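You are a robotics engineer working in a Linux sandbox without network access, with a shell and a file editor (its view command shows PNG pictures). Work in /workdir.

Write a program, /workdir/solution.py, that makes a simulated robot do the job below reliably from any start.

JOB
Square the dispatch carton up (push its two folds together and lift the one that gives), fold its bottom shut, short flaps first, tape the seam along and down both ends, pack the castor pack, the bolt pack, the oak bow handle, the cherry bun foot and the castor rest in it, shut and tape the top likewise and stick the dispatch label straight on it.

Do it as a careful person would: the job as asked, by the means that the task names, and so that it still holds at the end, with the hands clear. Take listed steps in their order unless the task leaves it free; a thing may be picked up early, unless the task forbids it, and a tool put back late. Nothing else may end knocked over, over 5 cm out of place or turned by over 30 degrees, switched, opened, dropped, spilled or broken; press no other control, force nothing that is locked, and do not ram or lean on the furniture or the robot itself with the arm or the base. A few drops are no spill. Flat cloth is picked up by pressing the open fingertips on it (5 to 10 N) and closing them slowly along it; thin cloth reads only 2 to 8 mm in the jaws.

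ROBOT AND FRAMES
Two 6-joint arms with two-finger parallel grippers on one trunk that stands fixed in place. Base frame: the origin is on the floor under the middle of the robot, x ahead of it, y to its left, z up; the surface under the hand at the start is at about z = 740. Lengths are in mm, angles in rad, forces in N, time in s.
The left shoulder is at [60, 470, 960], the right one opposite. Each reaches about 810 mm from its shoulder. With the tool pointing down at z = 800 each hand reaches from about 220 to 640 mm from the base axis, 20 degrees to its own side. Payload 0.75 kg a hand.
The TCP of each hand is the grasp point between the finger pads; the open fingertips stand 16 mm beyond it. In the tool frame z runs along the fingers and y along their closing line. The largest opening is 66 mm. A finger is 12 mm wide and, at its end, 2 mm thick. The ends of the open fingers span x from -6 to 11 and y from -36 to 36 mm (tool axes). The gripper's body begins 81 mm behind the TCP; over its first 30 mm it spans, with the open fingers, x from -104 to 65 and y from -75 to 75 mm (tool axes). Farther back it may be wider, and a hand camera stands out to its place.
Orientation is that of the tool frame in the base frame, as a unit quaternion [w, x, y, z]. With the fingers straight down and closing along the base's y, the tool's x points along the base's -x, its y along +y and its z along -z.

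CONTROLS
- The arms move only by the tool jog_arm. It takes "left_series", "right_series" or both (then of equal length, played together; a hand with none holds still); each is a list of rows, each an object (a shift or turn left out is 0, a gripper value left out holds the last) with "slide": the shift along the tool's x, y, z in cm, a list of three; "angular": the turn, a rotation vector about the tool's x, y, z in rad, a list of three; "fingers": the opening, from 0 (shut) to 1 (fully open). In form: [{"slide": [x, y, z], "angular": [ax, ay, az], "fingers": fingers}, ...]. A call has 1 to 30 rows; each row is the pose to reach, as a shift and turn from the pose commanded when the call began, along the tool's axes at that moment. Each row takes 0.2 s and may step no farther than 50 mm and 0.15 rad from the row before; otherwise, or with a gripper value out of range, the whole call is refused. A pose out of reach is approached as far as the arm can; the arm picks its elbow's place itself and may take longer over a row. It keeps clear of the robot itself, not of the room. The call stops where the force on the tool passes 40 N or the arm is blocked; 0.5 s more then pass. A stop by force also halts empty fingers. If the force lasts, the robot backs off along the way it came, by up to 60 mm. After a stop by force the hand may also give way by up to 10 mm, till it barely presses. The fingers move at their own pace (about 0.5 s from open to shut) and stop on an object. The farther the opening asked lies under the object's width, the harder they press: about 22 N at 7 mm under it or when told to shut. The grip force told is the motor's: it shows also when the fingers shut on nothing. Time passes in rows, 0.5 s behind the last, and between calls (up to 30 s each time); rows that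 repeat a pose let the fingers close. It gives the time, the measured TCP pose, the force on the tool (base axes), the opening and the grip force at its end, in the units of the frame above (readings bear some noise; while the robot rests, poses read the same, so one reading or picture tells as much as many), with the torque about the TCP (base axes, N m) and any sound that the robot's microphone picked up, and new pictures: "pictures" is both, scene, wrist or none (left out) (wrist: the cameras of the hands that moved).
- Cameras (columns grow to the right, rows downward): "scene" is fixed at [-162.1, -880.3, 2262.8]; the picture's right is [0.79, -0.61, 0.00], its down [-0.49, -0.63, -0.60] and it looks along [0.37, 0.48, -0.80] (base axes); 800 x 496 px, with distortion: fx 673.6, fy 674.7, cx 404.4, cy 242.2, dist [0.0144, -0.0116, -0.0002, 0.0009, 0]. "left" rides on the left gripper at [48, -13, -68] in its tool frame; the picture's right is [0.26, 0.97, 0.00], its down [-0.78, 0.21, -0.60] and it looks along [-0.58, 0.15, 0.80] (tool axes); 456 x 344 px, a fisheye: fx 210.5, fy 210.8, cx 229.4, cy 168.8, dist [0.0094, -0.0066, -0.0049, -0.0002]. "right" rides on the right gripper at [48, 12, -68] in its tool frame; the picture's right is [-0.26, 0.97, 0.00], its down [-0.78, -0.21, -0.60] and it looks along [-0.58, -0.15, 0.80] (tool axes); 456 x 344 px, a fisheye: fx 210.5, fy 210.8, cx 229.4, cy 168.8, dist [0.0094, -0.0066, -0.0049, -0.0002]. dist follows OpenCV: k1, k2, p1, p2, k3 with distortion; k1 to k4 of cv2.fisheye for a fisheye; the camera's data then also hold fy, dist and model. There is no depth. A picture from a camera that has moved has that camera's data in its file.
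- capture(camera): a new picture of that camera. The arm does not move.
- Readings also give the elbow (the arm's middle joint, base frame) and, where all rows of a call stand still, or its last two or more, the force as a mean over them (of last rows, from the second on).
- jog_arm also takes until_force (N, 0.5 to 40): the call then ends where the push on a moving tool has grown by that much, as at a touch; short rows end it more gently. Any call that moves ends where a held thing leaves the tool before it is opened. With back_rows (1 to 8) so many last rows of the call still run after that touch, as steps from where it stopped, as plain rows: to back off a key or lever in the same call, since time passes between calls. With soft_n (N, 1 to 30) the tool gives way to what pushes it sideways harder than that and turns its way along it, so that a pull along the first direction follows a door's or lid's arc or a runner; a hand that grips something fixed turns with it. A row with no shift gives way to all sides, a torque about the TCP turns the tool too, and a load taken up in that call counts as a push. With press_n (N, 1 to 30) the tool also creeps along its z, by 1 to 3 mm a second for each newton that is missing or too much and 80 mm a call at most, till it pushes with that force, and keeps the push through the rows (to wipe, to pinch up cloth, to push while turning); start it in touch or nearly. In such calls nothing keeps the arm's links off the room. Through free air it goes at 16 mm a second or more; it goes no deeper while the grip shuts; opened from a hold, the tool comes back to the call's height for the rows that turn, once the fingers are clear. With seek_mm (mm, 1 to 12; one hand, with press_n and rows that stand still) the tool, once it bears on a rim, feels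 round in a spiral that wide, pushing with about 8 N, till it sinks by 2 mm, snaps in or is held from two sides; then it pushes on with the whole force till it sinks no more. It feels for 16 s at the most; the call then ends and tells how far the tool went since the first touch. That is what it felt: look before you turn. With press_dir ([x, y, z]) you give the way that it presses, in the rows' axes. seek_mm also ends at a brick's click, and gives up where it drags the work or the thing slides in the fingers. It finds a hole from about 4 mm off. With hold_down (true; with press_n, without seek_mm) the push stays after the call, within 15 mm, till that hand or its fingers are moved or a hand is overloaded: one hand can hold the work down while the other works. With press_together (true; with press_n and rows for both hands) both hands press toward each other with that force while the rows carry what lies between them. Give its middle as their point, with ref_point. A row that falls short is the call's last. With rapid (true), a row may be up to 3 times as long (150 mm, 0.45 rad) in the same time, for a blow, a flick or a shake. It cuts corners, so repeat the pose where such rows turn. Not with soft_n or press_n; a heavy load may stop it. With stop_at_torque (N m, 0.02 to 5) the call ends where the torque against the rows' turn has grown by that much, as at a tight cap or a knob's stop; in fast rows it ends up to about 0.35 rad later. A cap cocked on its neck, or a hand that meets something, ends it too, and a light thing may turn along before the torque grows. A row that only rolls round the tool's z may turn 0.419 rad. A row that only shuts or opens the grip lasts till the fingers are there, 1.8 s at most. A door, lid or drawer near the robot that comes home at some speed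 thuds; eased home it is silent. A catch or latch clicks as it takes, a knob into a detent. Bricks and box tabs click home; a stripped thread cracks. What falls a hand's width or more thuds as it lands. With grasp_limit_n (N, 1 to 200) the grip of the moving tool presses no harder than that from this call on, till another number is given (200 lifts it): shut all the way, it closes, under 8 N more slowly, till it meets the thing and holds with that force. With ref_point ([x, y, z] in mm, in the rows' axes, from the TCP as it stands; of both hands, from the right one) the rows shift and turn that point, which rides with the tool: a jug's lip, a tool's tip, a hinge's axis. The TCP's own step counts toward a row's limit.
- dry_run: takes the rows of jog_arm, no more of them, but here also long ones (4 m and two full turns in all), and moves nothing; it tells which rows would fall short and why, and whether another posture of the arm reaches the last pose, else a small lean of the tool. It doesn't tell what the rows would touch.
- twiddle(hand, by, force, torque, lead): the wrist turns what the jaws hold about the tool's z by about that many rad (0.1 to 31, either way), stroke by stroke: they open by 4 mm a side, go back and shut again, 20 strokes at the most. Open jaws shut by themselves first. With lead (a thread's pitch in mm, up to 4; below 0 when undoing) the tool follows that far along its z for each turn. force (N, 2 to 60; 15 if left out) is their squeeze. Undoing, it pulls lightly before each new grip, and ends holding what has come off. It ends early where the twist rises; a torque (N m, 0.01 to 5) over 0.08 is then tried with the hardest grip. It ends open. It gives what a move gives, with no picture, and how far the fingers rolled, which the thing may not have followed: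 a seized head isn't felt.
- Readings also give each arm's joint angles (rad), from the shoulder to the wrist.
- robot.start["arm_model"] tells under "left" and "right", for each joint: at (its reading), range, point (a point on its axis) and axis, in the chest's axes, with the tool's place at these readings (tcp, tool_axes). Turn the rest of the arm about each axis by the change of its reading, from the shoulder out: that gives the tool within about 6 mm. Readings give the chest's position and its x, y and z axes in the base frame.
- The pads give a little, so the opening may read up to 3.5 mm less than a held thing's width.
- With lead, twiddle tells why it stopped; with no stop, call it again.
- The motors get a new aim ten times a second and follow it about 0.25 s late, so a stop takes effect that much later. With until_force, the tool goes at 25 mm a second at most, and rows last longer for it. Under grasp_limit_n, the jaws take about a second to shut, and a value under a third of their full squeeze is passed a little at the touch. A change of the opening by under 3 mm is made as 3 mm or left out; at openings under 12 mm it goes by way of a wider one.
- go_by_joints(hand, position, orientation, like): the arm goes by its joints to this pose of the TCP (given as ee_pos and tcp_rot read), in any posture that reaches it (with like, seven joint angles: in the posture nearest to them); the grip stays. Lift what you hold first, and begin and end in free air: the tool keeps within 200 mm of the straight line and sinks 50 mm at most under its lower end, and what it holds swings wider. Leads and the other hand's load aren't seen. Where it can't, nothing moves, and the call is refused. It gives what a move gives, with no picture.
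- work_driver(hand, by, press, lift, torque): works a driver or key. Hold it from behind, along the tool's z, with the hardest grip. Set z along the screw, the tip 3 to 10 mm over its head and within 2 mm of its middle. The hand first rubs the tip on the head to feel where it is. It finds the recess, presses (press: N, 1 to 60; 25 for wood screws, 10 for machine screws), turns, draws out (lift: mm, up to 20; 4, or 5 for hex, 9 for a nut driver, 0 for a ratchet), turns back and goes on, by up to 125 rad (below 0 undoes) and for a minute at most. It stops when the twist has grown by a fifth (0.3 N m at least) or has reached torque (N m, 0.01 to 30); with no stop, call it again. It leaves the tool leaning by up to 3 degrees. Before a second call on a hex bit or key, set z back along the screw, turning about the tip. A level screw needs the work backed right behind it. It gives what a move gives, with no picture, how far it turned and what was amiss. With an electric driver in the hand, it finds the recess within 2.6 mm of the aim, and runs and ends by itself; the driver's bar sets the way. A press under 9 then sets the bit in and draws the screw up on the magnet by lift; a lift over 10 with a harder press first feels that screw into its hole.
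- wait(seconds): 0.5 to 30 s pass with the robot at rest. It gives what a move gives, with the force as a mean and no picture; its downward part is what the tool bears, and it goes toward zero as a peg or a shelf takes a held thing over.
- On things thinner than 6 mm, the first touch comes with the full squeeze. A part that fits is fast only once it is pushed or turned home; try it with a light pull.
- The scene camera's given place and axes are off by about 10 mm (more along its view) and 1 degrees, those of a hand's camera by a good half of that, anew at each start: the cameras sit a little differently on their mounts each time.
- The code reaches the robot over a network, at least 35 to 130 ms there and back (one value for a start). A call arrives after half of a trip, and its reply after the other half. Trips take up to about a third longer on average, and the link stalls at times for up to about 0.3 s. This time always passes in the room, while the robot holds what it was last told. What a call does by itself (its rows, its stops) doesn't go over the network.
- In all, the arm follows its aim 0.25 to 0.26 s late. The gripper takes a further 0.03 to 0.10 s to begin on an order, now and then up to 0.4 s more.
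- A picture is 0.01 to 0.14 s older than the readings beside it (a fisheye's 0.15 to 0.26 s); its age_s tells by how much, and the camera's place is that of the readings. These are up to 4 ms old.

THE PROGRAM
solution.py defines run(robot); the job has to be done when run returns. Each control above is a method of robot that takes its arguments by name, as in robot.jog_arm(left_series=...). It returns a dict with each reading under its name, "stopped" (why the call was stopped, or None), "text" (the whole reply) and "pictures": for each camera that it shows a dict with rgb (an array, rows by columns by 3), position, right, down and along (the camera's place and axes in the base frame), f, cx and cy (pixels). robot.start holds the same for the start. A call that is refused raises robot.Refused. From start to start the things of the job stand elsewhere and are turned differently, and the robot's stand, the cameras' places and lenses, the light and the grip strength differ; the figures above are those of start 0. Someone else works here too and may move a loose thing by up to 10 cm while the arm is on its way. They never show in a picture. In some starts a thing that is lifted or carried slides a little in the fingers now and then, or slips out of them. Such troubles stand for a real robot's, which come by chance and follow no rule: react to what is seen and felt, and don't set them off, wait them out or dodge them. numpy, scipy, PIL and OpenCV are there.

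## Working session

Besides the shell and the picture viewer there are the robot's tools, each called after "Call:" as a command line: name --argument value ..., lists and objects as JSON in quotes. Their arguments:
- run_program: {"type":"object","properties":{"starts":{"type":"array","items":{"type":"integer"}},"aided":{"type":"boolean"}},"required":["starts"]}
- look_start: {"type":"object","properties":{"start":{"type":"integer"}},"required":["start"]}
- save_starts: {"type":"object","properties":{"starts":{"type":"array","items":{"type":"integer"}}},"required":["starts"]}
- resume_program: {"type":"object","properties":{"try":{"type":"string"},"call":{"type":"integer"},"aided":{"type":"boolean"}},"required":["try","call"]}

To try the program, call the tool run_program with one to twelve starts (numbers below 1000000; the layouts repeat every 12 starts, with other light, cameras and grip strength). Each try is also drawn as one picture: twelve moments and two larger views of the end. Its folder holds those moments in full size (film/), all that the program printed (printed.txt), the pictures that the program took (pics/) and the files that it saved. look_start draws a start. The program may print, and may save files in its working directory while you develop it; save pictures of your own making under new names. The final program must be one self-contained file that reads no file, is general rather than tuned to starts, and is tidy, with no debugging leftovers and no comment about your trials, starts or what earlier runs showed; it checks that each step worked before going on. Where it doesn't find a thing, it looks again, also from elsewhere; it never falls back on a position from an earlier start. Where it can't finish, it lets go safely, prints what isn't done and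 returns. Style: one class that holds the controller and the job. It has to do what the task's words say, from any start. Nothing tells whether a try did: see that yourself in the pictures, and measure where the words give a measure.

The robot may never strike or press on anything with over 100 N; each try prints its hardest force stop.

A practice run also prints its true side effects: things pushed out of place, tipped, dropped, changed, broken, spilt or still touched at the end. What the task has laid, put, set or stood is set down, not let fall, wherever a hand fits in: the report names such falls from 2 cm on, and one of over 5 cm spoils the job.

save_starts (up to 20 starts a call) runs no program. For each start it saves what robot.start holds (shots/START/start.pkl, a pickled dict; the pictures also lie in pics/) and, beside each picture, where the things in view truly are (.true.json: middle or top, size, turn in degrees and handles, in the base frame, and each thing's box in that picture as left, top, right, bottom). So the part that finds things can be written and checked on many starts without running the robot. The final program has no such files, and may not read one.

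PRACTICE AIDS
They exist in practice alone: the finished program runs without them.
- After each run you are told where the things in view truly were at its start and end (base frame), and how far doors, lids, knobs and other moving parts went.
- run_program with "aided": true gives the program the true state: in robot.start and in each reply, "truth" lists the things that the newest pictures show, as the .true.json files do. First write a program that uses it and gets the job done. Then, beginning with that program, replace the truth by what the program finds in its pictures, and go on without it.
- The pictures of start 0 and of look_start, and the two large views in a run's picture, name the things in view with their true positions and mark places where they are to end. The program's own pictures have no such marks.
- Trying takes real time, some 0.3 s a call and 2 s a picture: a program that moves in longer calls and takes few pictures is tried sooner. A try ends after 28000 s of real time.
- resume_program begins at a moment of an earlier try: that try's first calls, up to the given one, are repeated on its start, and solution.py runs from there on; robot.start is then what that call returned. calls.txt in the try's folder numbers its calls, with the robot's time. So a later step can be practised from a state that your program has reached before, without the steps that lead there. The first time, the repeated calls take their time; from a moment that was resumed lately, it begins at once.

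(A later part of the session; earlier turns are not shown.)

Call:
run_program --starts '[10,6]' --aided true

```text
start 10: the program ran to its end; ended at 76 s after 66 calls; force stops 0; side effects: none; picture: runs/011_start10/film.png
truly, at the start (base frame, mm): dispatch carton middle [440.0, 40.0, 742.0], turned -90.0 degrees; castor pack middle [640.0, 226.0, 757.0], turned 125.0 degrees; dispatch carton inside top [395.0, 40.0, 828.0], turned -90.0 degrees; bolt pack middle [482.0, 369.0, 755.0], turned -172.0 degrees; oak bow handle middle [429.0, 223.0, 755.0], turned -171.0 degrees; cherry bun foot middle [325.0, 225.0, 759.0], turned -90.0 degrees; castor rest middle [356.0, 353.0, 749.0], turned -173.0 degrees; dispatch label middle [525.0, -490.0, 815.0], turned -90.0 degrees; dispatch carton back bottom flap middle [346.0, -130.0, 752.0], turned to 0.0 degrees (shut 90.0, open 0.0); dispatch carton right bottom flap middle [350.0, -165.0, 745.0], turned to -0.0 degrees (shut 90.0, open 0.0); dispatch carton front bottom flap middle [346.0, 40.0, 742.0], turned to 0.0 degrees (shut 90.0, open 0.0); dispatch carton left bottom flap middle [350.0, 75.0, 749.0], turned to 0.0 degrees (shut 90.0, open 0.0); dispatch carton back wall middle [440.0, -130.0, 752.0], turned to 178.0 degrees (shut 90.0, open 0.0); dispatch carton right wall middle [440.0, -165.0, 745.0], turned to 2.0 degrees (shut 90.0, open 0.0); dispatch carton left wall middle [440.0, 75.0, 749.0], turned to 2.0 degrees (shut 90.0, open 0.0); dispatch carton back top flap middle [534.0, -130.0, 752.0], turned to 0.0 degrees (shut 90.0, open 0.0)
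truly, at the end (base frame, mm): castor pack middle [640.0, 226.0, 757.0], turned 125.0 degrees; dispatch carton inside top [395.0, 40.0, 828.0], turned -90.0 degrees; bolt pack middle [482.0, 369.0, 755.0], turned -172.0 degrees; oak bow handle middle [429.0, 223.0, 755.0], turned -171.0 degrees; cherry bun foot middle [325.0, 225.0, 759.0], turned -90.0 degrees; castor rest middle [356.0, 353.0, 749.0], turned -173.0 degrees; dispatch label middle [525.0, -490.0, 815.0], turned -90.0 degrees; dispatch carton left bottom flap middle [350.0, 75.0, 749.0], turned to 0.0 degrees (shut 90.0, open 0.0); dispatch carton front bottom flap middle [346.0, 40.0, 742.0], turned to 0.0 degrees (shut 90.0, open 0.0); dispatch carton left wall middle [440.0, 75.0, 749.0], turned to 2.0 degrees (shut 90.0, open 0.0); red tape gun middle [449.0, -349.0, 769.0], turned 0.0 degrees; dispatch carton back bottom flap middle [346.0, -130.0, 752.0], turned to 0.0 degrees (shut 90.0, open 0.0); dispatch carton left top flap middle [530.0, 75.0, 749.0], turned to 0.0 degrees (shut 90.0, open 0.0); dispatch carton front top flap middle [534.0, 40.0, 742.0], turned to 0.0 degrees (shut 90.0, open 0.0); dispatch carton back wall middle [440.0, -130.0, 752.0], turned to 178.0 degrees (shut 90.0, open 0.0); dispatch carton right bottom flap middle [350.0, -165.0, 745.0], turned to -0.0 degrees (shut 90.0, open 0.0)
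truly, parts that move: dispatch carton back bottom flap turns from 90 (shut) to 0 (open) degrees: 0 at the start, 0 to 0 on the way, 0 at the end; dispatch carton right bottom flap turns from 90 (shut) to 0 (open) degrees: -0 at the start, -0 to -0 on the way, -0 at the end; dispatch carton front bottom flap turns from 90 (shut) to 0 (open) degrees: 0 at the start, 0 to 0 on the way, 0 at the end; dispatch carton left bottom flap turns from 90 (shut) to 0 (open) degrees: 0 at the start, 0 to 0 on the way, 0 at the end; dispatch carton back wall turns from 90 (shut) to 0 (open) degrees: 178 at the start, 178 to 178 on the way, 178 at the end; dispatch carton right wall turns from 90 (shut) to 0 (open) degrees: 2 at the start, 2 to 2 on the way, 2 at the end; dispatch carton left wall turns from 90 (shut) to 0 (open) degrees: 2 at the start, 2 to 2 on the way, 2 at the end; dispatch carton back top flap turns from 90 (shut) to 0 (open) degrees: 0 at the start, 0 to 0 on the way, 0 at the end

start 6: the program ran to its end; ended at 83 s after 66 calls; force stops 0; side effects: none; picture: runs/011_start6/film.png
truly, at the start (base frame, mm): dispatch carton middle [490.0, 40.0, 742.0], turned -90.0 degrees; castor pack middle [709.0, 243.0, 757.0], turned -111.0 degrees; dispatch carton inside top [445.0, 40.0, 828.0], turned -90.0 degrees; bolt pack middle [554.0, 308.0, 755.0], turned 55.0 degrees; oak bow handle middle [440.0, 267.0, 755.0], turned -149.0 degrees; cherry bun foot middle [407.0, 397.0, 759.0], turned -148.0 degrees; castor rest middle [327.0, 278.0, 749.0], turned -41.0 degrees; dispatch label middle [575.0, -490.0, 815.0], turned -90.0 degrees; dispatch carton back bottom flap middle [396.0, -130.0, 752.0], turned to 0.0 degrees (shut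 90.0, open 0.0); dispatch carton front bottom flap middle [396.0, 40.0, 742.0], turned to 0.0 degrees (shut 90.0, open 0.0); dispatch carton left bottom flap middle [400.0, 75.0, 749.0], turned to 0.0 degrees (shut 90.0, open 0.0); dispatch carton back wall middle [490.0, -130.0, 752.0], turned to 178.0 degrees (shut 90.0, open 0.0); dispatch carton left wall middle [490.0, 75.0, 749.0], turned to 2.0 degrees (shut 90.0, open 0.0); dispatch carton left top flap middle [580.0, 75.0, 749.0], turned to 0.0 degrees (shut 90.0, open 0.0); dispatch carton back top flap middle [584.0, -130.0, 752.0], turned to 0.0 degrees (shut 90.0, open 0.0); dispatch carton front top flap middle [584.0, 40.0, 742.0], turned to 0.0 degrees (shut 90.0, open 0.0)
truly, at the end (base frame, mm): dispatch carton middle [490.0, 40.0, 742.0], turned -90.0 degrees; castor pack middle [709.0, 243.0, 757.0], turned -111.0 degrees; dispatch carton inside top [445.0, 40.0, 828.0], turned -90.0 degrees; bolt pack middle [554.0, 308.0, 755.0], turned 55.0 degrees; oak bow handle middle [440.0, 267.0, 755.0], turned -149.0 degrees; cherry bun foot middle [407.0, 397.0, 759.0], turned -148.0 degrees; castor rest middle [327.0, 278.0, 749.0], turned -41.0 degrees; dispatch label middle [575.0, -490.0, 815.0], turned -90.0 degrees; dispatch carton left bottom flap middle [400.0, 75.0, 749.0], turned to 0.0 degrees (shut 90.0, open 0.0); dispatch carton front bottom flap middle [396.0, 40.0, 742.0], turned to 0.0 degrees (shut 90.0, open 0.0); dispatch carton left wall middle [490.0, 75.0, 749.0], turned to 2.0 degrees (shut 90.0, open 0.0); dispatch carton left top flap middle [580.0, 75.0, 749.0], turned to 0.0 degrees (shut 90.0, open 0.0); dispatch carton back bottom flap middle [396.0, -130.0, 752.0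], turned to 0.0 degrees (shut 90.0, open 0.0); dispatch carton front top flap middle [584.0, 40.0, 742.0], turned to 0.0 degrees (shut 90.0, open 0.0); dispatch carton back wall middle [490.0, -130.0, 752.0], turned to 178.0 degrees (shut 90.0, open 0.0); red tape gun middle [499.0, -350.0, 769.0], turned 0.0 degrees
truly, parts that move: dispatch carton back bottom flap turns from 90 (shut) to 0 (open) degrees: 0 at the start, 0 to 0 on the way, 0 at the end; dispatch carton front bottom flap turns from 90 (shut) to 0 (open) degrees: 0 at the start, 0 to 0 on the way, 0 at the end; dispatch carton left bottom flap turns from 90 (shut) to 0 (open) degrees: 0 at the start, 0 to 0 on the way, 0 at the end; dispatch carton back wall turns from 90 (shut) to 0 (open) degrees: 178 at the start, 178 to 178 on the way, 178 at the end; dispatch carton left wall turns from 90 (shut) to 0 (open) degrees: 2 at the start, 2 to 2 on the way, 2 at the end; dispatch carton left top flap turns from 90 (shut) to 0 (open) degrees: 0 at the start, 0 to 0 on the way, 0 at the end; dispatch carton back top flap turns from 90 (shut) to 0 (open) degrees: 0 at the start, 0 to 0 on the way, 0 at the end; dispatch carton front top flap turns from 90 (shut) to 0 (open) degrees: 0 at the start, 0 to 0 on the way, 0 at the end
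```

```bash
cd /workdir; ls runs; cat $(dev/L)/log.txt
```

```text
002_start9
003_start10
004_start10
005_start10
006_start10
007_start6
008_start6
009_start10
010_start6
011_start10
011_start6
```

```bash
cd /workdir; ls; ls dev runs; cat dev/core.py
```

```text
__pycache__
dev
pics
runs
shots
solution.py
start0
dev:
L
core.py
e1.py
mk.sh
mont.py
state

runs:
002_start9
003_start10
004_start10
005_start10
006_start10
007_start6
008_start6
009_start10
010_start6
011_start10
011_start6
import numpy as np, cv2, pickle, json
from scipy.spatial.transform import Rotation as Rot
np.set_printoptions(precision=1, suppress=True, linewidth=200)
def unit(v):
    v=np.asarray(v,float); return v/np.linalg.norm(v)
def rv(v): return Rot.from_rotvec(np.asarray(v,float)).as_matrix()
def vr(R): return Rot.from_matrix(R).as_rotvec()
def q2m(q): return Rot.from_quat([q[1],q[2],q[3],q[0]]).as_matrix()
def m2q(R):
    q=Rot.from_matrix(R).as_quat(); return [float(q[3]),float(q[0]),float(q[1]),float(q[2])]
def frame(z,y):
    z=unit(z); y=np.asarray(y,float); y=unit(y-z*(y@z)); return np.column_stack([np.cross(y,z),y,z])
def Rz(d): return rv([0,0,np.radians(d)])
def Rx(d): return rv([np.radians(d),0,0])
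def Ry(d): return rv([0,np.radians(d),0])
DOWN=frame([0,0,-1],[0,1,0])
def V(*a): return np.array(a,float)
def sind(d): return np.sin(np.radians(d))
def cosd(d): return np.cos(np.radians(d))
def aim(head,lean,roll=0):
    """tool leaning by lean from straight down toward heading head; roll 0: fingers level, camera underneath"""
    return Rz(head)@Ry(-lean)@DOWN@Rz(roll)
SH={'left':V(60,470,960),'right':V(60,-470,960)}
LO=V(-3.054,-1.815,0.035,-3.054,-1.833,-3.054); HI=V(3.054,1.222,3.107,3.054,2.199,3.054)
UP,FORE,HAND,BEND=305.9,300.,200.,0.1965
def ik(h,p,R):
    """both wrist branches, or [] when out of reach"""
    sg=-1 if h=='left' else 1
    w=p-HAND*R[:,2]-SH[h]; d=np.linalg.norm(w)
    if d>UP+FORE-1 or d<60: return []
    yaw=np.arctan2(w[1],w[0]); ang=np.arctan2(np.hypot(w[0],w[1]),w[2])
    a=ang-np.arccos((UP**2+d*d-FORE**2)/(2*UP*d)); b=ang+np.arccos((FORE**2+d*d-UP**2)/(2*FORE*d))
    M=(rv([0,0,yaw])@rv([0,b,0])).T@R
    j6=np.arccos(np.clip(M[2,2],-1,1)); j5=np.arctan2(M[1,2],M[0,2]); j7=np.arctan2(M[2,1],-M[2,0])
    wr=lambda x:(x+np.pi)%(2*np.pi)-np.pi
    return [V(sg*yaw,a-BEND,b-a+BEND,sg*wr(j5+k),s*j6,sg*wr(j7+k)) for s,k in((1,0),(-1,np.pi))]
def margin(q): return float(np.min(np.minimum(q-LO,HI-q)))
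def reach(h,p,R): return float(np.linalg.norm(p-HAND*R[:,2]-SH[h]))
def follow(h,q,path):
    out=[]
    for x in path:
        c=ik(h,x[0],x[1])
        if not c: out.append(None); continue
        wr=lambda x:(x+np.pi)%(2*np.pi)-np.pi
        q=min((q+wr(k-q) for k in c),key=lambda k:np.abs(k-q).sum()); out.append(q)
    return out
def tip(p,R,off=16): return V(*p)-off*R[:,2],R

class Bot:
    def __init__(s,robot):
        s.r=robot; s.last=robot.start; s.n=0; s.f=open('log.txt','w'); s.rec=[]
        s.cmd={h:s.pose(h) for h in('left','right')}
        for h in s.cmd: s.resync(h)
        s.S={}
        import os
        if os.path.exists(s.key()) and s.last['t']>0:
            s.cmd,s.n,s.S=pickle.load(open(s.key(),'rb')); s.P('resumed',s.n)
    def key(s): return '/workdir/dev/state/%.1f_%s.pkl'%(s.last['t'],'_'.join('%.1f'%x for x in list(s.last['left_ee_pos'])+list(s.last['right_ee_pos'])))
    def snap(s): pickle.dump((s.cmd,s.n,s.S),open(s.key(),'wb'))
    def P(s,*a): print(*a,file=s.f,flush=True)
    def pose(s,h): return np.array(s.last[h+'_ee_pos'],float),q2m(s.last[h+'_tcp_rot'])
    def q(s,h): return np.delete(V(*s.last[h+'_joint angles']),2)
    def F(s,h): return V(*s.last[h+'_force'])
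    def resync(s,h):
        p,R=s.pose(h); s.cmd[h]=(p,R)
    def took(s,r):
        s.last={**s.last,**r}; s.n+=1; s.rec.append({k:v for k,v in r.items() if k!='pictures'})
        return r
    def save(s): pickle.dump(s.rec,open('rec.pkl','wb'))
    def T(s): return {t['name'].replace('dispatch ',''):t for t in s.last.get('truth') or []}
    def tr(s):
        T=s.T(); o=''
        if 'carton' in T: c=T['carton']; o+=f"C{c['centre']} yaw{c['yaw']} tilt{c['tilt']} "
        for k,t in sorted(T.items()):
            if 'now' in t: o+=''.join(w[0]+(w[1] if w in('back','bottom') else '') for w in k.split()[1:])+f"={t['now']:.1f} "
        if 'red tape gun' in T: c=T['red tape gun']; o+=f"G{c['centre']} yaw{c['yaw']} tilt{c['tilt']} "
        return o.replace('.0','')
    def show(s,tag='',hs=('left','right')):
        o=f'[{s.n}] {tag} t={s.last["t"]:.1f} '+s.tr()
        for h in hs:
            p,R=s.pose(h); c,C=s.cmd[h]
            o+=f'\n    {h[0]} p={p} e={p-c} re={np.degrees(vr(R@C.T))} F={s.F(h)} g={s.last[h+"_grip_width"]}'
        s.P(o); s.snap()
    def go(s,h,p,R,branch=None):
        p=V(*p); c=[q for q in ik(h,p,R) if margin(q)>0]
        kw={}
        if c:
            q=max(c,key=lambda q:-abs(q[3])) if branch is None else max(c,key=lambda q:q[4]*branch)
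            kw['like']=[float(x) for x in np.insert(q,2,0)]
        r=s.took(s.r.go_by_joints(hand=h,position=[float(x) for x in p],orientation=m2q(R),**kw)); s.cmd[h]=(p,R)
        if r['stopped']: s.P('STOP go',r['stopped']); s.resync(h)
        return r
    def rows(s,h,path):
        p0,R0=s.cmd[h]; out=[]
        for p,R,g in path:
            row={'slide':[float(x) for x in R0.T@(p-p0)/10],'angular':[float(x) for x in vr(R0.T@R)]}
            if g is not None: row['fingers']=float(g)
            out.append(row)
        return out
    def play(s,paths,**kw):
        n=max(len(p) for p in paths.values())
        for h,p in paths.items():
            qs=follow(h,s.q(h),p)
            bad=[i for i,q in enumerate(qs) if q is None or margin(q)<0]
            if bad: s.P('!! IK',s.n+1,h,bad,len(p),qs[bad[0]],reach(h,*p[bad[0]][:2]))
        for i in range(0,n,30):
            a={}
            for h,p in paths.items():
                p=list(p)+[p[-1]]*(n-len(p)); a[h]=p[i:i+30]
            r=s.took(s.r.jog_arm(**{h+'_series':s.rows(h,p) for h,p in a.items()},**kw))
            for h,p in a.items(): s.cmd[h]=(p[-1][0],p[-1][1])
            if not r['stopped']: s.rec[-1]['cmd']=dict(s.cmd)
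            extra=[l for l in r['text'].split('\n') if not l.startswith(('left_','right_','t:','chest')) and 'joints allow' not in l and 'stops so far' not in l]
            if extra: s.P('  >>',s.n,extra)
            if r['stopped']:
                for h in a: s.resync(h)
                break
        return r
    def line(s,a,b,g=None,step=30,turn=0.12,n=None):
        w=vr(b[1]@a[1].T)
        n=n or max(1,int(np.ceil(max(np.linalg.norm(b[0]-a[0])/step,np.linalg.norm(w)/turn))))
        return [(a[0]+(b[0]-a[0])*k/n,rv(w*k/n)@a[1],g) for k in range(1,n+1)]
    def move(s,h,p=None,R=None,g=None,step=30,**kw):
        c=s.cmd[h]
        return s.play({h:s.line(c,(c[0] if p is None else V(*p),c[1] if R is None else R),g,step)},**kw)
    def via(s,ways,step=30,turn=0.12,**kw):
        """ways: hand -> list of (p,R[,g]); the hands keep in step"""
        out={h:[] for h in ways}; cur={h:s.cmd[h] for h in ways}
        for k in range(max(len(w) for w in ways.values())):
            w={h:ways[h][min(k,len(ways[h])-1)] for h in ways}
            n=max(len(s.line(cur[h],w[h],None,step,turn)) for h in ways)
            for h in ways:
                out[h]+=s.line(cur[h],w[h],w[h][2] if len(w[h])>2 else None,n=n); cur[h]=w[h]
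        return s.play(out,**kw)
    def grip(s,h,g,n=3,**kw): return s.play({h:[(*s.cmd[h],g)]*n},**kw)
    def cap(s,c):
        r=s.took(s.r.capture(camera=c)); return r['pictures'][c]

def carton_frame(b):
    c=b.T()['carton']; return V(*c['centre'][:2],0),Rz(c['yaw']+90)
def fk(h,q):
    sg=-1 if h=='left' else 1
    A=rv([0,0,sg*q[0]]); el=SH[h]+A@rv([0,q[1]+BEND,0])@V(0,0,UP)
    B=A@rv([0,q[1]+q[2],0]); w=el+B@V(0,0,FORE)
    C=B@rv([0,0,sg*q[3]]); D=C@rv([0,q[4],0]); R=D@rv([0,0,sg*q[5]])
    p=w+HAND*R[:,2]
    ax=[V(0,0,sg),A[:,1],A[:,1],sg*B[:,2],C[:,1],sg*D[:,2]]; at=[SH[h],SH[h],el,w,w,w]
    J=np.array([np.r_[np.cross(a,p-o)/1000,a] for a,o in zip(ax,at)]).T
    return p,R,J,el
def project(cam,P):
    P=np.asarray(P,float); A=np.array([cam['right'],cam['down'],cam['along']],float)
    c=(P-np.asarray(cam['position'],float))@A.T; k=cam['dist']
    if cam['model']=='fisheye':
        r=np.hypot(c[...,0],c[...,1])+1e-9; t=np.arctan2(r,c[...,2]); t2=t*t
        s=t*(1+t2*(k[0]+t2*(k[1]+t2*(k[2]+t2*k[3]))))/r; x,y=c[...,0]*s,c[...,1]*s
        x=np.where(t<1.4,x,1e3)
    else:
        z=np.maximum(c[...,2],1e-6); x,y=c[...,0]/z,c[...,1]/z; r2=x*x+y*y; s=1+r2*(k[0]+r2*(k[1]+r2*k[4]))
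        x,y=x*s+2*k[2]*x*y+k[3]*(r2+2*x*x),y*s+k[2]*(r2+2*y*y)+2*k[3]*x*y
        x=np.where(r2<4,x,1e3)
    return np.stack([cam['f']*x+cam['cx'],cam['fy']*y+cam['cy']],-1)
def loadcam(f):
    c=json.load(open(f.replace('.png','.json'))); c['rgb']=cv2.imread(f)[...,::-1].copy(); return c
def plan_view(cam,x0,x1,y0,y1,z,s=3,grid=20):
    X,Y=np.meshgrid(np.arange(x0,x1,1/s),np.arange(y1,y0,-1/s))
    uv=project(cam,np.stack([X,Y,X*0+z],-1)).astype(np.float32)
    im=cv2.remap(cam['rgb'],uv[...,0],uv[...,1],cv2.INTER_CUBIC)
    if grid:
        o=im.copy()
        for x in range(int(np.ceil(x0/grid))*grid,int(x1),grid): cv2.line(o,(int((x-x0)*s),0),(int((x-x0)*s),9999),(0,255,255),1); cv2.putText(im,str(x),(int((x-x0)*s),10),0,.35,(255,255,255))
        for y in range(int(np.ceil(y0/grid))*grid,int(y1),grid): cv2.line(o,(0,int((y1-y)*s)),(9999,int((y1-y)*s)),(0,255,255),1); cv2.putText(im,str(y),(0,int((y1-y)*s)),0,.35,(255,255,255))
        im=cv2.addWeighted(im,.75,o,.25,0)
    return im
```

```bash
cd /workdir; cat dev/e1.py; cat dev/mk.sh dev/L dev/mont.py; cat shots/0/pics/*scene*.true.json | head -c 6000
```

```text
CAM={'left':(V(48,-13,-68),np.array([[.26,.97,0],[-.78,.21,-.6],[-.58,.15,.8]]).T),'right':(V(48,12,-68),np.array([[-.26,.97,0],[-.78,-.21,-.6],[-.58,-.15,.8]]).T)}
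def run(robot):
    b=Bot(robot); rng=np.random.default_rng(1)
    c,C=carton_frame(b); mid=c+C@V(0,-85,750)
    park={'left':(250,400,1050),'right':(250,-400,1050)}
    out=[]
    for h,o in(('right','left'),('left','right')):
        b.go(o,park[o],DOWN); k=0
        while k<16:
            p=mid+V(rng.uniform(-200,60),rng.uniform(-60,280)*(1 if h=='left' else -1),rng.uniform(170,330))
            R=aim(rng.uniform(-180,180),rng.uniform(0,65),rng.uniform(-180,180))
            cp=p+R@CAM[h][0]; d=(R@CAM[h][1]).T@unit(mid-cp)
            if abs(d[0])>.25 or not -.35<d[1]<-.05 or d[2]<0: continue
            qs=[q for q in ik(h,p,R) if margin(q)>.15 and abs(q[3])<1.7]
            if not qs or (p-200*R[:,2])[0]<170 or reach(h,p,R)>595: continue
            try: b.go(h,p,R)
            except robot.Refused: continue
            cam=b.cap(h); k+=1
            out.append(dict(h=h,cam=cam,q=b.q(h),pose=b.pose(h),cmd=b.cmd[h],F=b.F(h),T=b.T()))
    pickle.dump(out,open('views.pkl','wb'))
#!/bin/bash
cd /workdir; cat "$@" > solution.py; python3 -m py_compile solution.py && echo ok
#!/bin/bash
ls -d /workdir/runs/* | tail -${1:-1} | head -1
import sys,glob
from PIL import Image, ImageDraw
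def mont(files,cols=3,w=600,out='/tmp/a.png',crop=None):
    ims=[Image.open(f).convert('RGB') for f in files]
    if crop: ims=[i.crop(crop) for i in ims]
    ims=[i.resize((w,int(i.height*w/i.width)),Image.LANCZOS) for i in ims]
    h=max(i.height for i in ims); rows=(len(ims)+cols-1)//cols
    M=Image.new('RGB',(w*cols,h*rows))
    for k,(i,f) in enumerate(zip(ims,files)):
        ImageDraw.Draw(i).text((3,3),f.split('/')[-1],fill=(255,255,0)); M.paste(i,((k%cols)*w,(k//cols)*h))
    M.save(out)
if __name__=='__main__':
    mont(sys.argv[3:],int(sys.argv[1]),int(sys.argv[2]))
{"time_s": 0.0, "things": [{"name": "castor pack", "centre": [459.0, 400.0, 757.0], "size": [85.0, 45.0, 34.0], "yaw": 156.0, "tilt": 0, "foot_top_z": [740.0, 774.0], "box": [305, 176, 334, 198]}, {"name": "bolt pack", "centre": [565.0, 266.0, 755.0], "size": [75.0, 48.0, 30.0], "yaw": -123.0, "tilt": 0, "foot_top_z": [740.0, 770.0], "box": [368, 186, 381, 210]}, {"name": "oak bow handle", "centre": [423.0, 285.0, 755.0], "size": [110.0, 16.0, 30.0], "yaw": 104.0, "tilt": 0, "foot_top_z": [740.0, 770.0], "box": [315, 203, 335, 221]}, {"name": "cherry bun foot", "centre": [670.0, 282.0, 759.0], "size": [54.0, 54.0, 38.0], "yaw": -176.0, "tilt": 0, "foot_top_z": [740.0, 778.0], "box": [389, 169, 406, 187]}, {"name": "castor rest", "centre": [324.0, 363.0, 749.0], "size": [50.0, 50.0, 19.0], "yaw": -139.0, "tilt": 0, "foot_top_z": [740.0, 759.0], "box": [279, 208, 296, 224]}, {"name": "dispatch label", "centre": [462.0, -498.0, 815.0], "size": [76.0, 114.0, 0.0], "yaw": -86.0, "tilt": 0, "foot_top_z": [814.0, 816.0], "box": [495, 371, 553, 424]}, {"name": "dispatch carton back bottom flap", "centre": [336.0, -82.0, 752.0], "handles": [[292.0, -110.0, 752.0]], "moves": "turns", "axis": [-0.27, -0.96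, 0.0], "pivot": [378.0, -93.0, 752.0], "now": 0.0, "shut_open": [90.0, 0.0], "box": [370, 277, 409, 358]}, {"name": "dispatch carton right bottom flap", "centre": [331.0, -116.0, 745.0], "handles": [[304.0, -81.0, 744.0]], "moves": "turns", "axis": [0.27, 0.96, -0.03], "pivot": [372.0, -128.0, 745.0], "now": -0.0, "shut_open": [90.0, 0.0], "box": [379, 348, 409, 359]}, {"name": "dispatch carton back wall", "centre": [427.0, -107.0, 752.0], "moves": "turns", "axis": [-0.96, 0.27, 0.0], "pivot": [395.0, -222.0, 750.0], "now": 178.0, "shut_open": [90.0, 0.0], "box": [377, 265, 446, 349]}, {"name": "dispatch carton front bottom flap", "centre": [382.0, 82.0, 742.0], "handles": [[358.0, 129.0, 742.0]], "moves": "turns", "axis": [0.27, 0.96, 0.0], "pivot": [423.0, 71.0, 742.0], "now": 0.0, "shut_open": [90.0, 0.0], "box": [330, 243, 377, 283]}, {"name": "dispatch carton left bottom flap", "centre": [395.0, 115.0, 749.0], "handles": [[354.0, 98.0, 750.0]], "moves": "turns", "axis": [-0.27, -0.96, 0.03], "pivot": [436.0, 103.0, 749.0], "now": 0.0, "shut_open": [90.0, 0.0], "box": [331, 237, 378, 282]}, {"name": "dispatch carton right wall", "centre": [417.0, -141.0, 745.0], "moves": "turns", "axis": [-0.96, 0.27, 0.0], "pivot": [440.0, -59.0, 743.0], "now": 2.0, "shut_open": [90.0, 0.0], "box": [410, 337, 444, 349]}, {"name": "dispatch carton left wall", "centre": [481.0, 91.0, 749.0], "moves": "turns", "axis": [-0.96, 0.27, 0.0], "pivot": [459.0, 9.0, 750.0], "now": 2.0, "shut_open": [90.0, 0.0], "box": [368, 223, 410, 276]}, {"name": "dispatch carton back top flap", "centre": [517.0, -132.0, 752.0], "handles": [[551.0, -141.0, 752.0]], "moves": "turns", "axis": [0.27, 0.96, 0.0], "pivot": [475.0, -120.0, 752.0], "now": 0.0, "shut_open": [90.0, 0.0], "box": [413, 258, 476, 335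]}, {"name": "dispatch carton right top flap", "centre": [504.0, -165.0, 745.0], "handles": [[537.0, -174.0, 745.0]], "moves": "turns", "axis": [-0.27, -0.96, 0.03], "pivot": [462.0, -153.0, 745.0], "now": -0.0, "shut_open": [90.0, 0.0], "box": [446, 326, 474, 336]}, {"name": "dispatch carton front top flap", "centre": [562.0, 32.0, 742.0], "handles": [[596.0, 23.0, 742.0]], "moves": "turns", "axis": [-0.27, -0.96, 0.0], "pivot": [521.0, 44.0, 742.0], "now": 0.0, "shut_open": [90.0, 0.0], "box": [412, 217, 439, 266]}]}
```

View /workdir/start0/pics/000_scene.png

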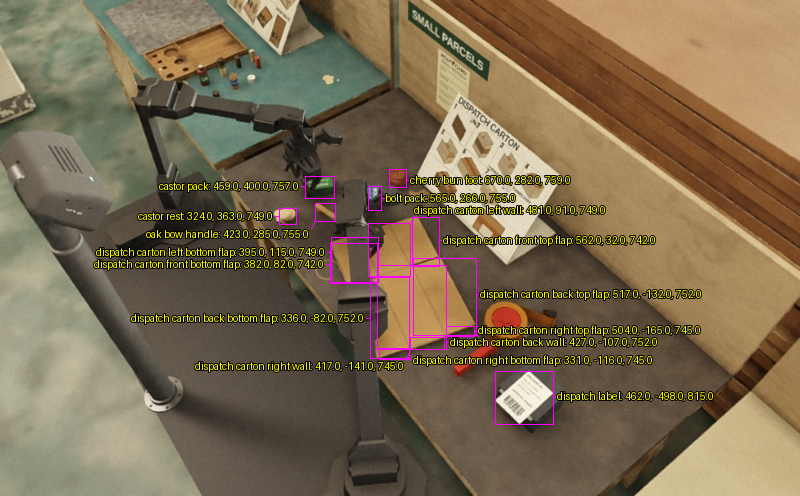

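```bash
cd /workdir; cat > /tmp/v.py <<'E'
import pickle,cv2,numpy as np
v=pickle.load(open('runs/011_start10/views.pkl','rb'))
print(v[0]['cam'].keys())
ims=[x['cam']['rgb'][...,::-1] for x in v[:32:3]][:9]
M=np.vstack([np.hstack(ims[i:i+3]) for i in range(0,9,3)]); cv2.imwrite('/tmp/a.png',M)
E
python3 /tmp/v.py
```

```text
dict_keys(['position', 'right', 'down', 'along', 'f', 'cx', 'cy', 'fy', 'dist', 'model', 'age_s', 'rgb'])
```

View /tmp/a.png

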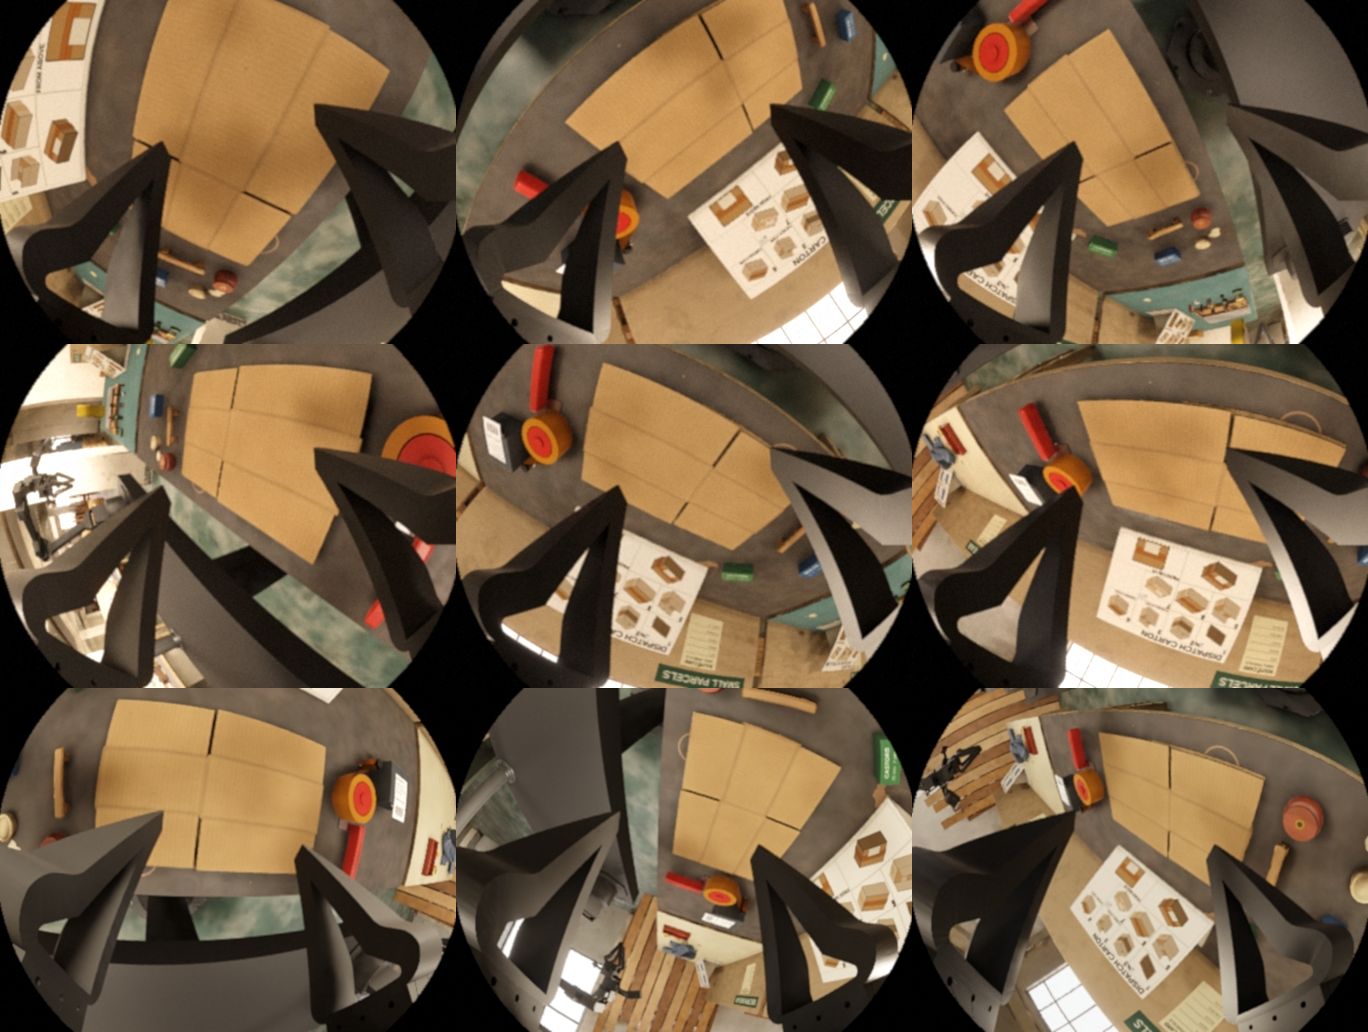

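```bash
cd /workdir; cat > /tmp/v.py <<'E'
import pickle,cv2,numpy as np
ims={'left':[],'right':[]}
for r in('011_start10','011_start6'):
    v=pickle.load(open(f'runs/{r}/views.pkl','rb'))
    for h in ims: ims[h].append(np.percentile(np.array([x['cam']['rgb'] for x in v if x['h']==h]),85,axis=0).astype(np.uint8))
    for k,t in v[0]['T'].items():
        if 'carton' in k: print(k,{a:t[a] for a in('centre','size','yaw','pivot','handles') if a in t})
    break
v=pickle.load(open(f'runs/011_start6/views.pkl','rb'))
for h in ims: ims[h].append(np.percentile(np.array([x['cam']['rgb'] for x in v if x['h']==h]),85,axis=0).astype(np.uint8))
M=np.vstack([np.hstack([ims['left'][i],ims['right'][i]]) for i in range(2)])[...,::-1]
M=cv2.resize(M,None,fx=1.5,fy=1.5)
cv2.imwrite('/tmp/a.png',M)
E
python3 /tmp/v.py
```

```text
carton {'centre': [440.0, 40.0, 742.0], 'size': [240.0, 101.0, 4.0], 'yaw': -90.0}
carton inside {'size': [228.0, 158.0], 'yaw': -90.0}
carton back wall {'centre': [440.0, -130.0, 752.0], 'pivot': [440.0, -250.0, 750.0]}
carton right wall {'centre': [440.0, -165.0, 745.0], 'pivot': [440.0, -80.0, 743.0]}
carton back bottom flap {'centre': [346.0, -130.0, 752.0], 'pivot': [389.0, -130.0, 752.0], 'handles': [[311.0, -169.0, 752.0]]}
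carton right bottom flap {'centre': [350.0, -165.0, 745.0], 'pivot': [393.0, -165.0, 745.0], 'handles': [[315.0, -138.0, 744.0]]}
carton back top flap {'centre': [534.0, -130.0, 752.0], 'pivot': [491.0, -130.0, 752.0], 'handles': [[569.0, -130.0, 752.0]]}
carton right top flap {'centre': [530.0, -165.0, 745.0], 'pivot': [487.0, -165.0, 745.0], 'handles': [[565.0, -165.0, 745.0]]}
carton front bottom flap {'centre': [346.0, 40.0, 742.0], 'pivot': [389.0, 40.0, 742.0], 'handles': [[311.0, 79.0, 742.0]]}
```

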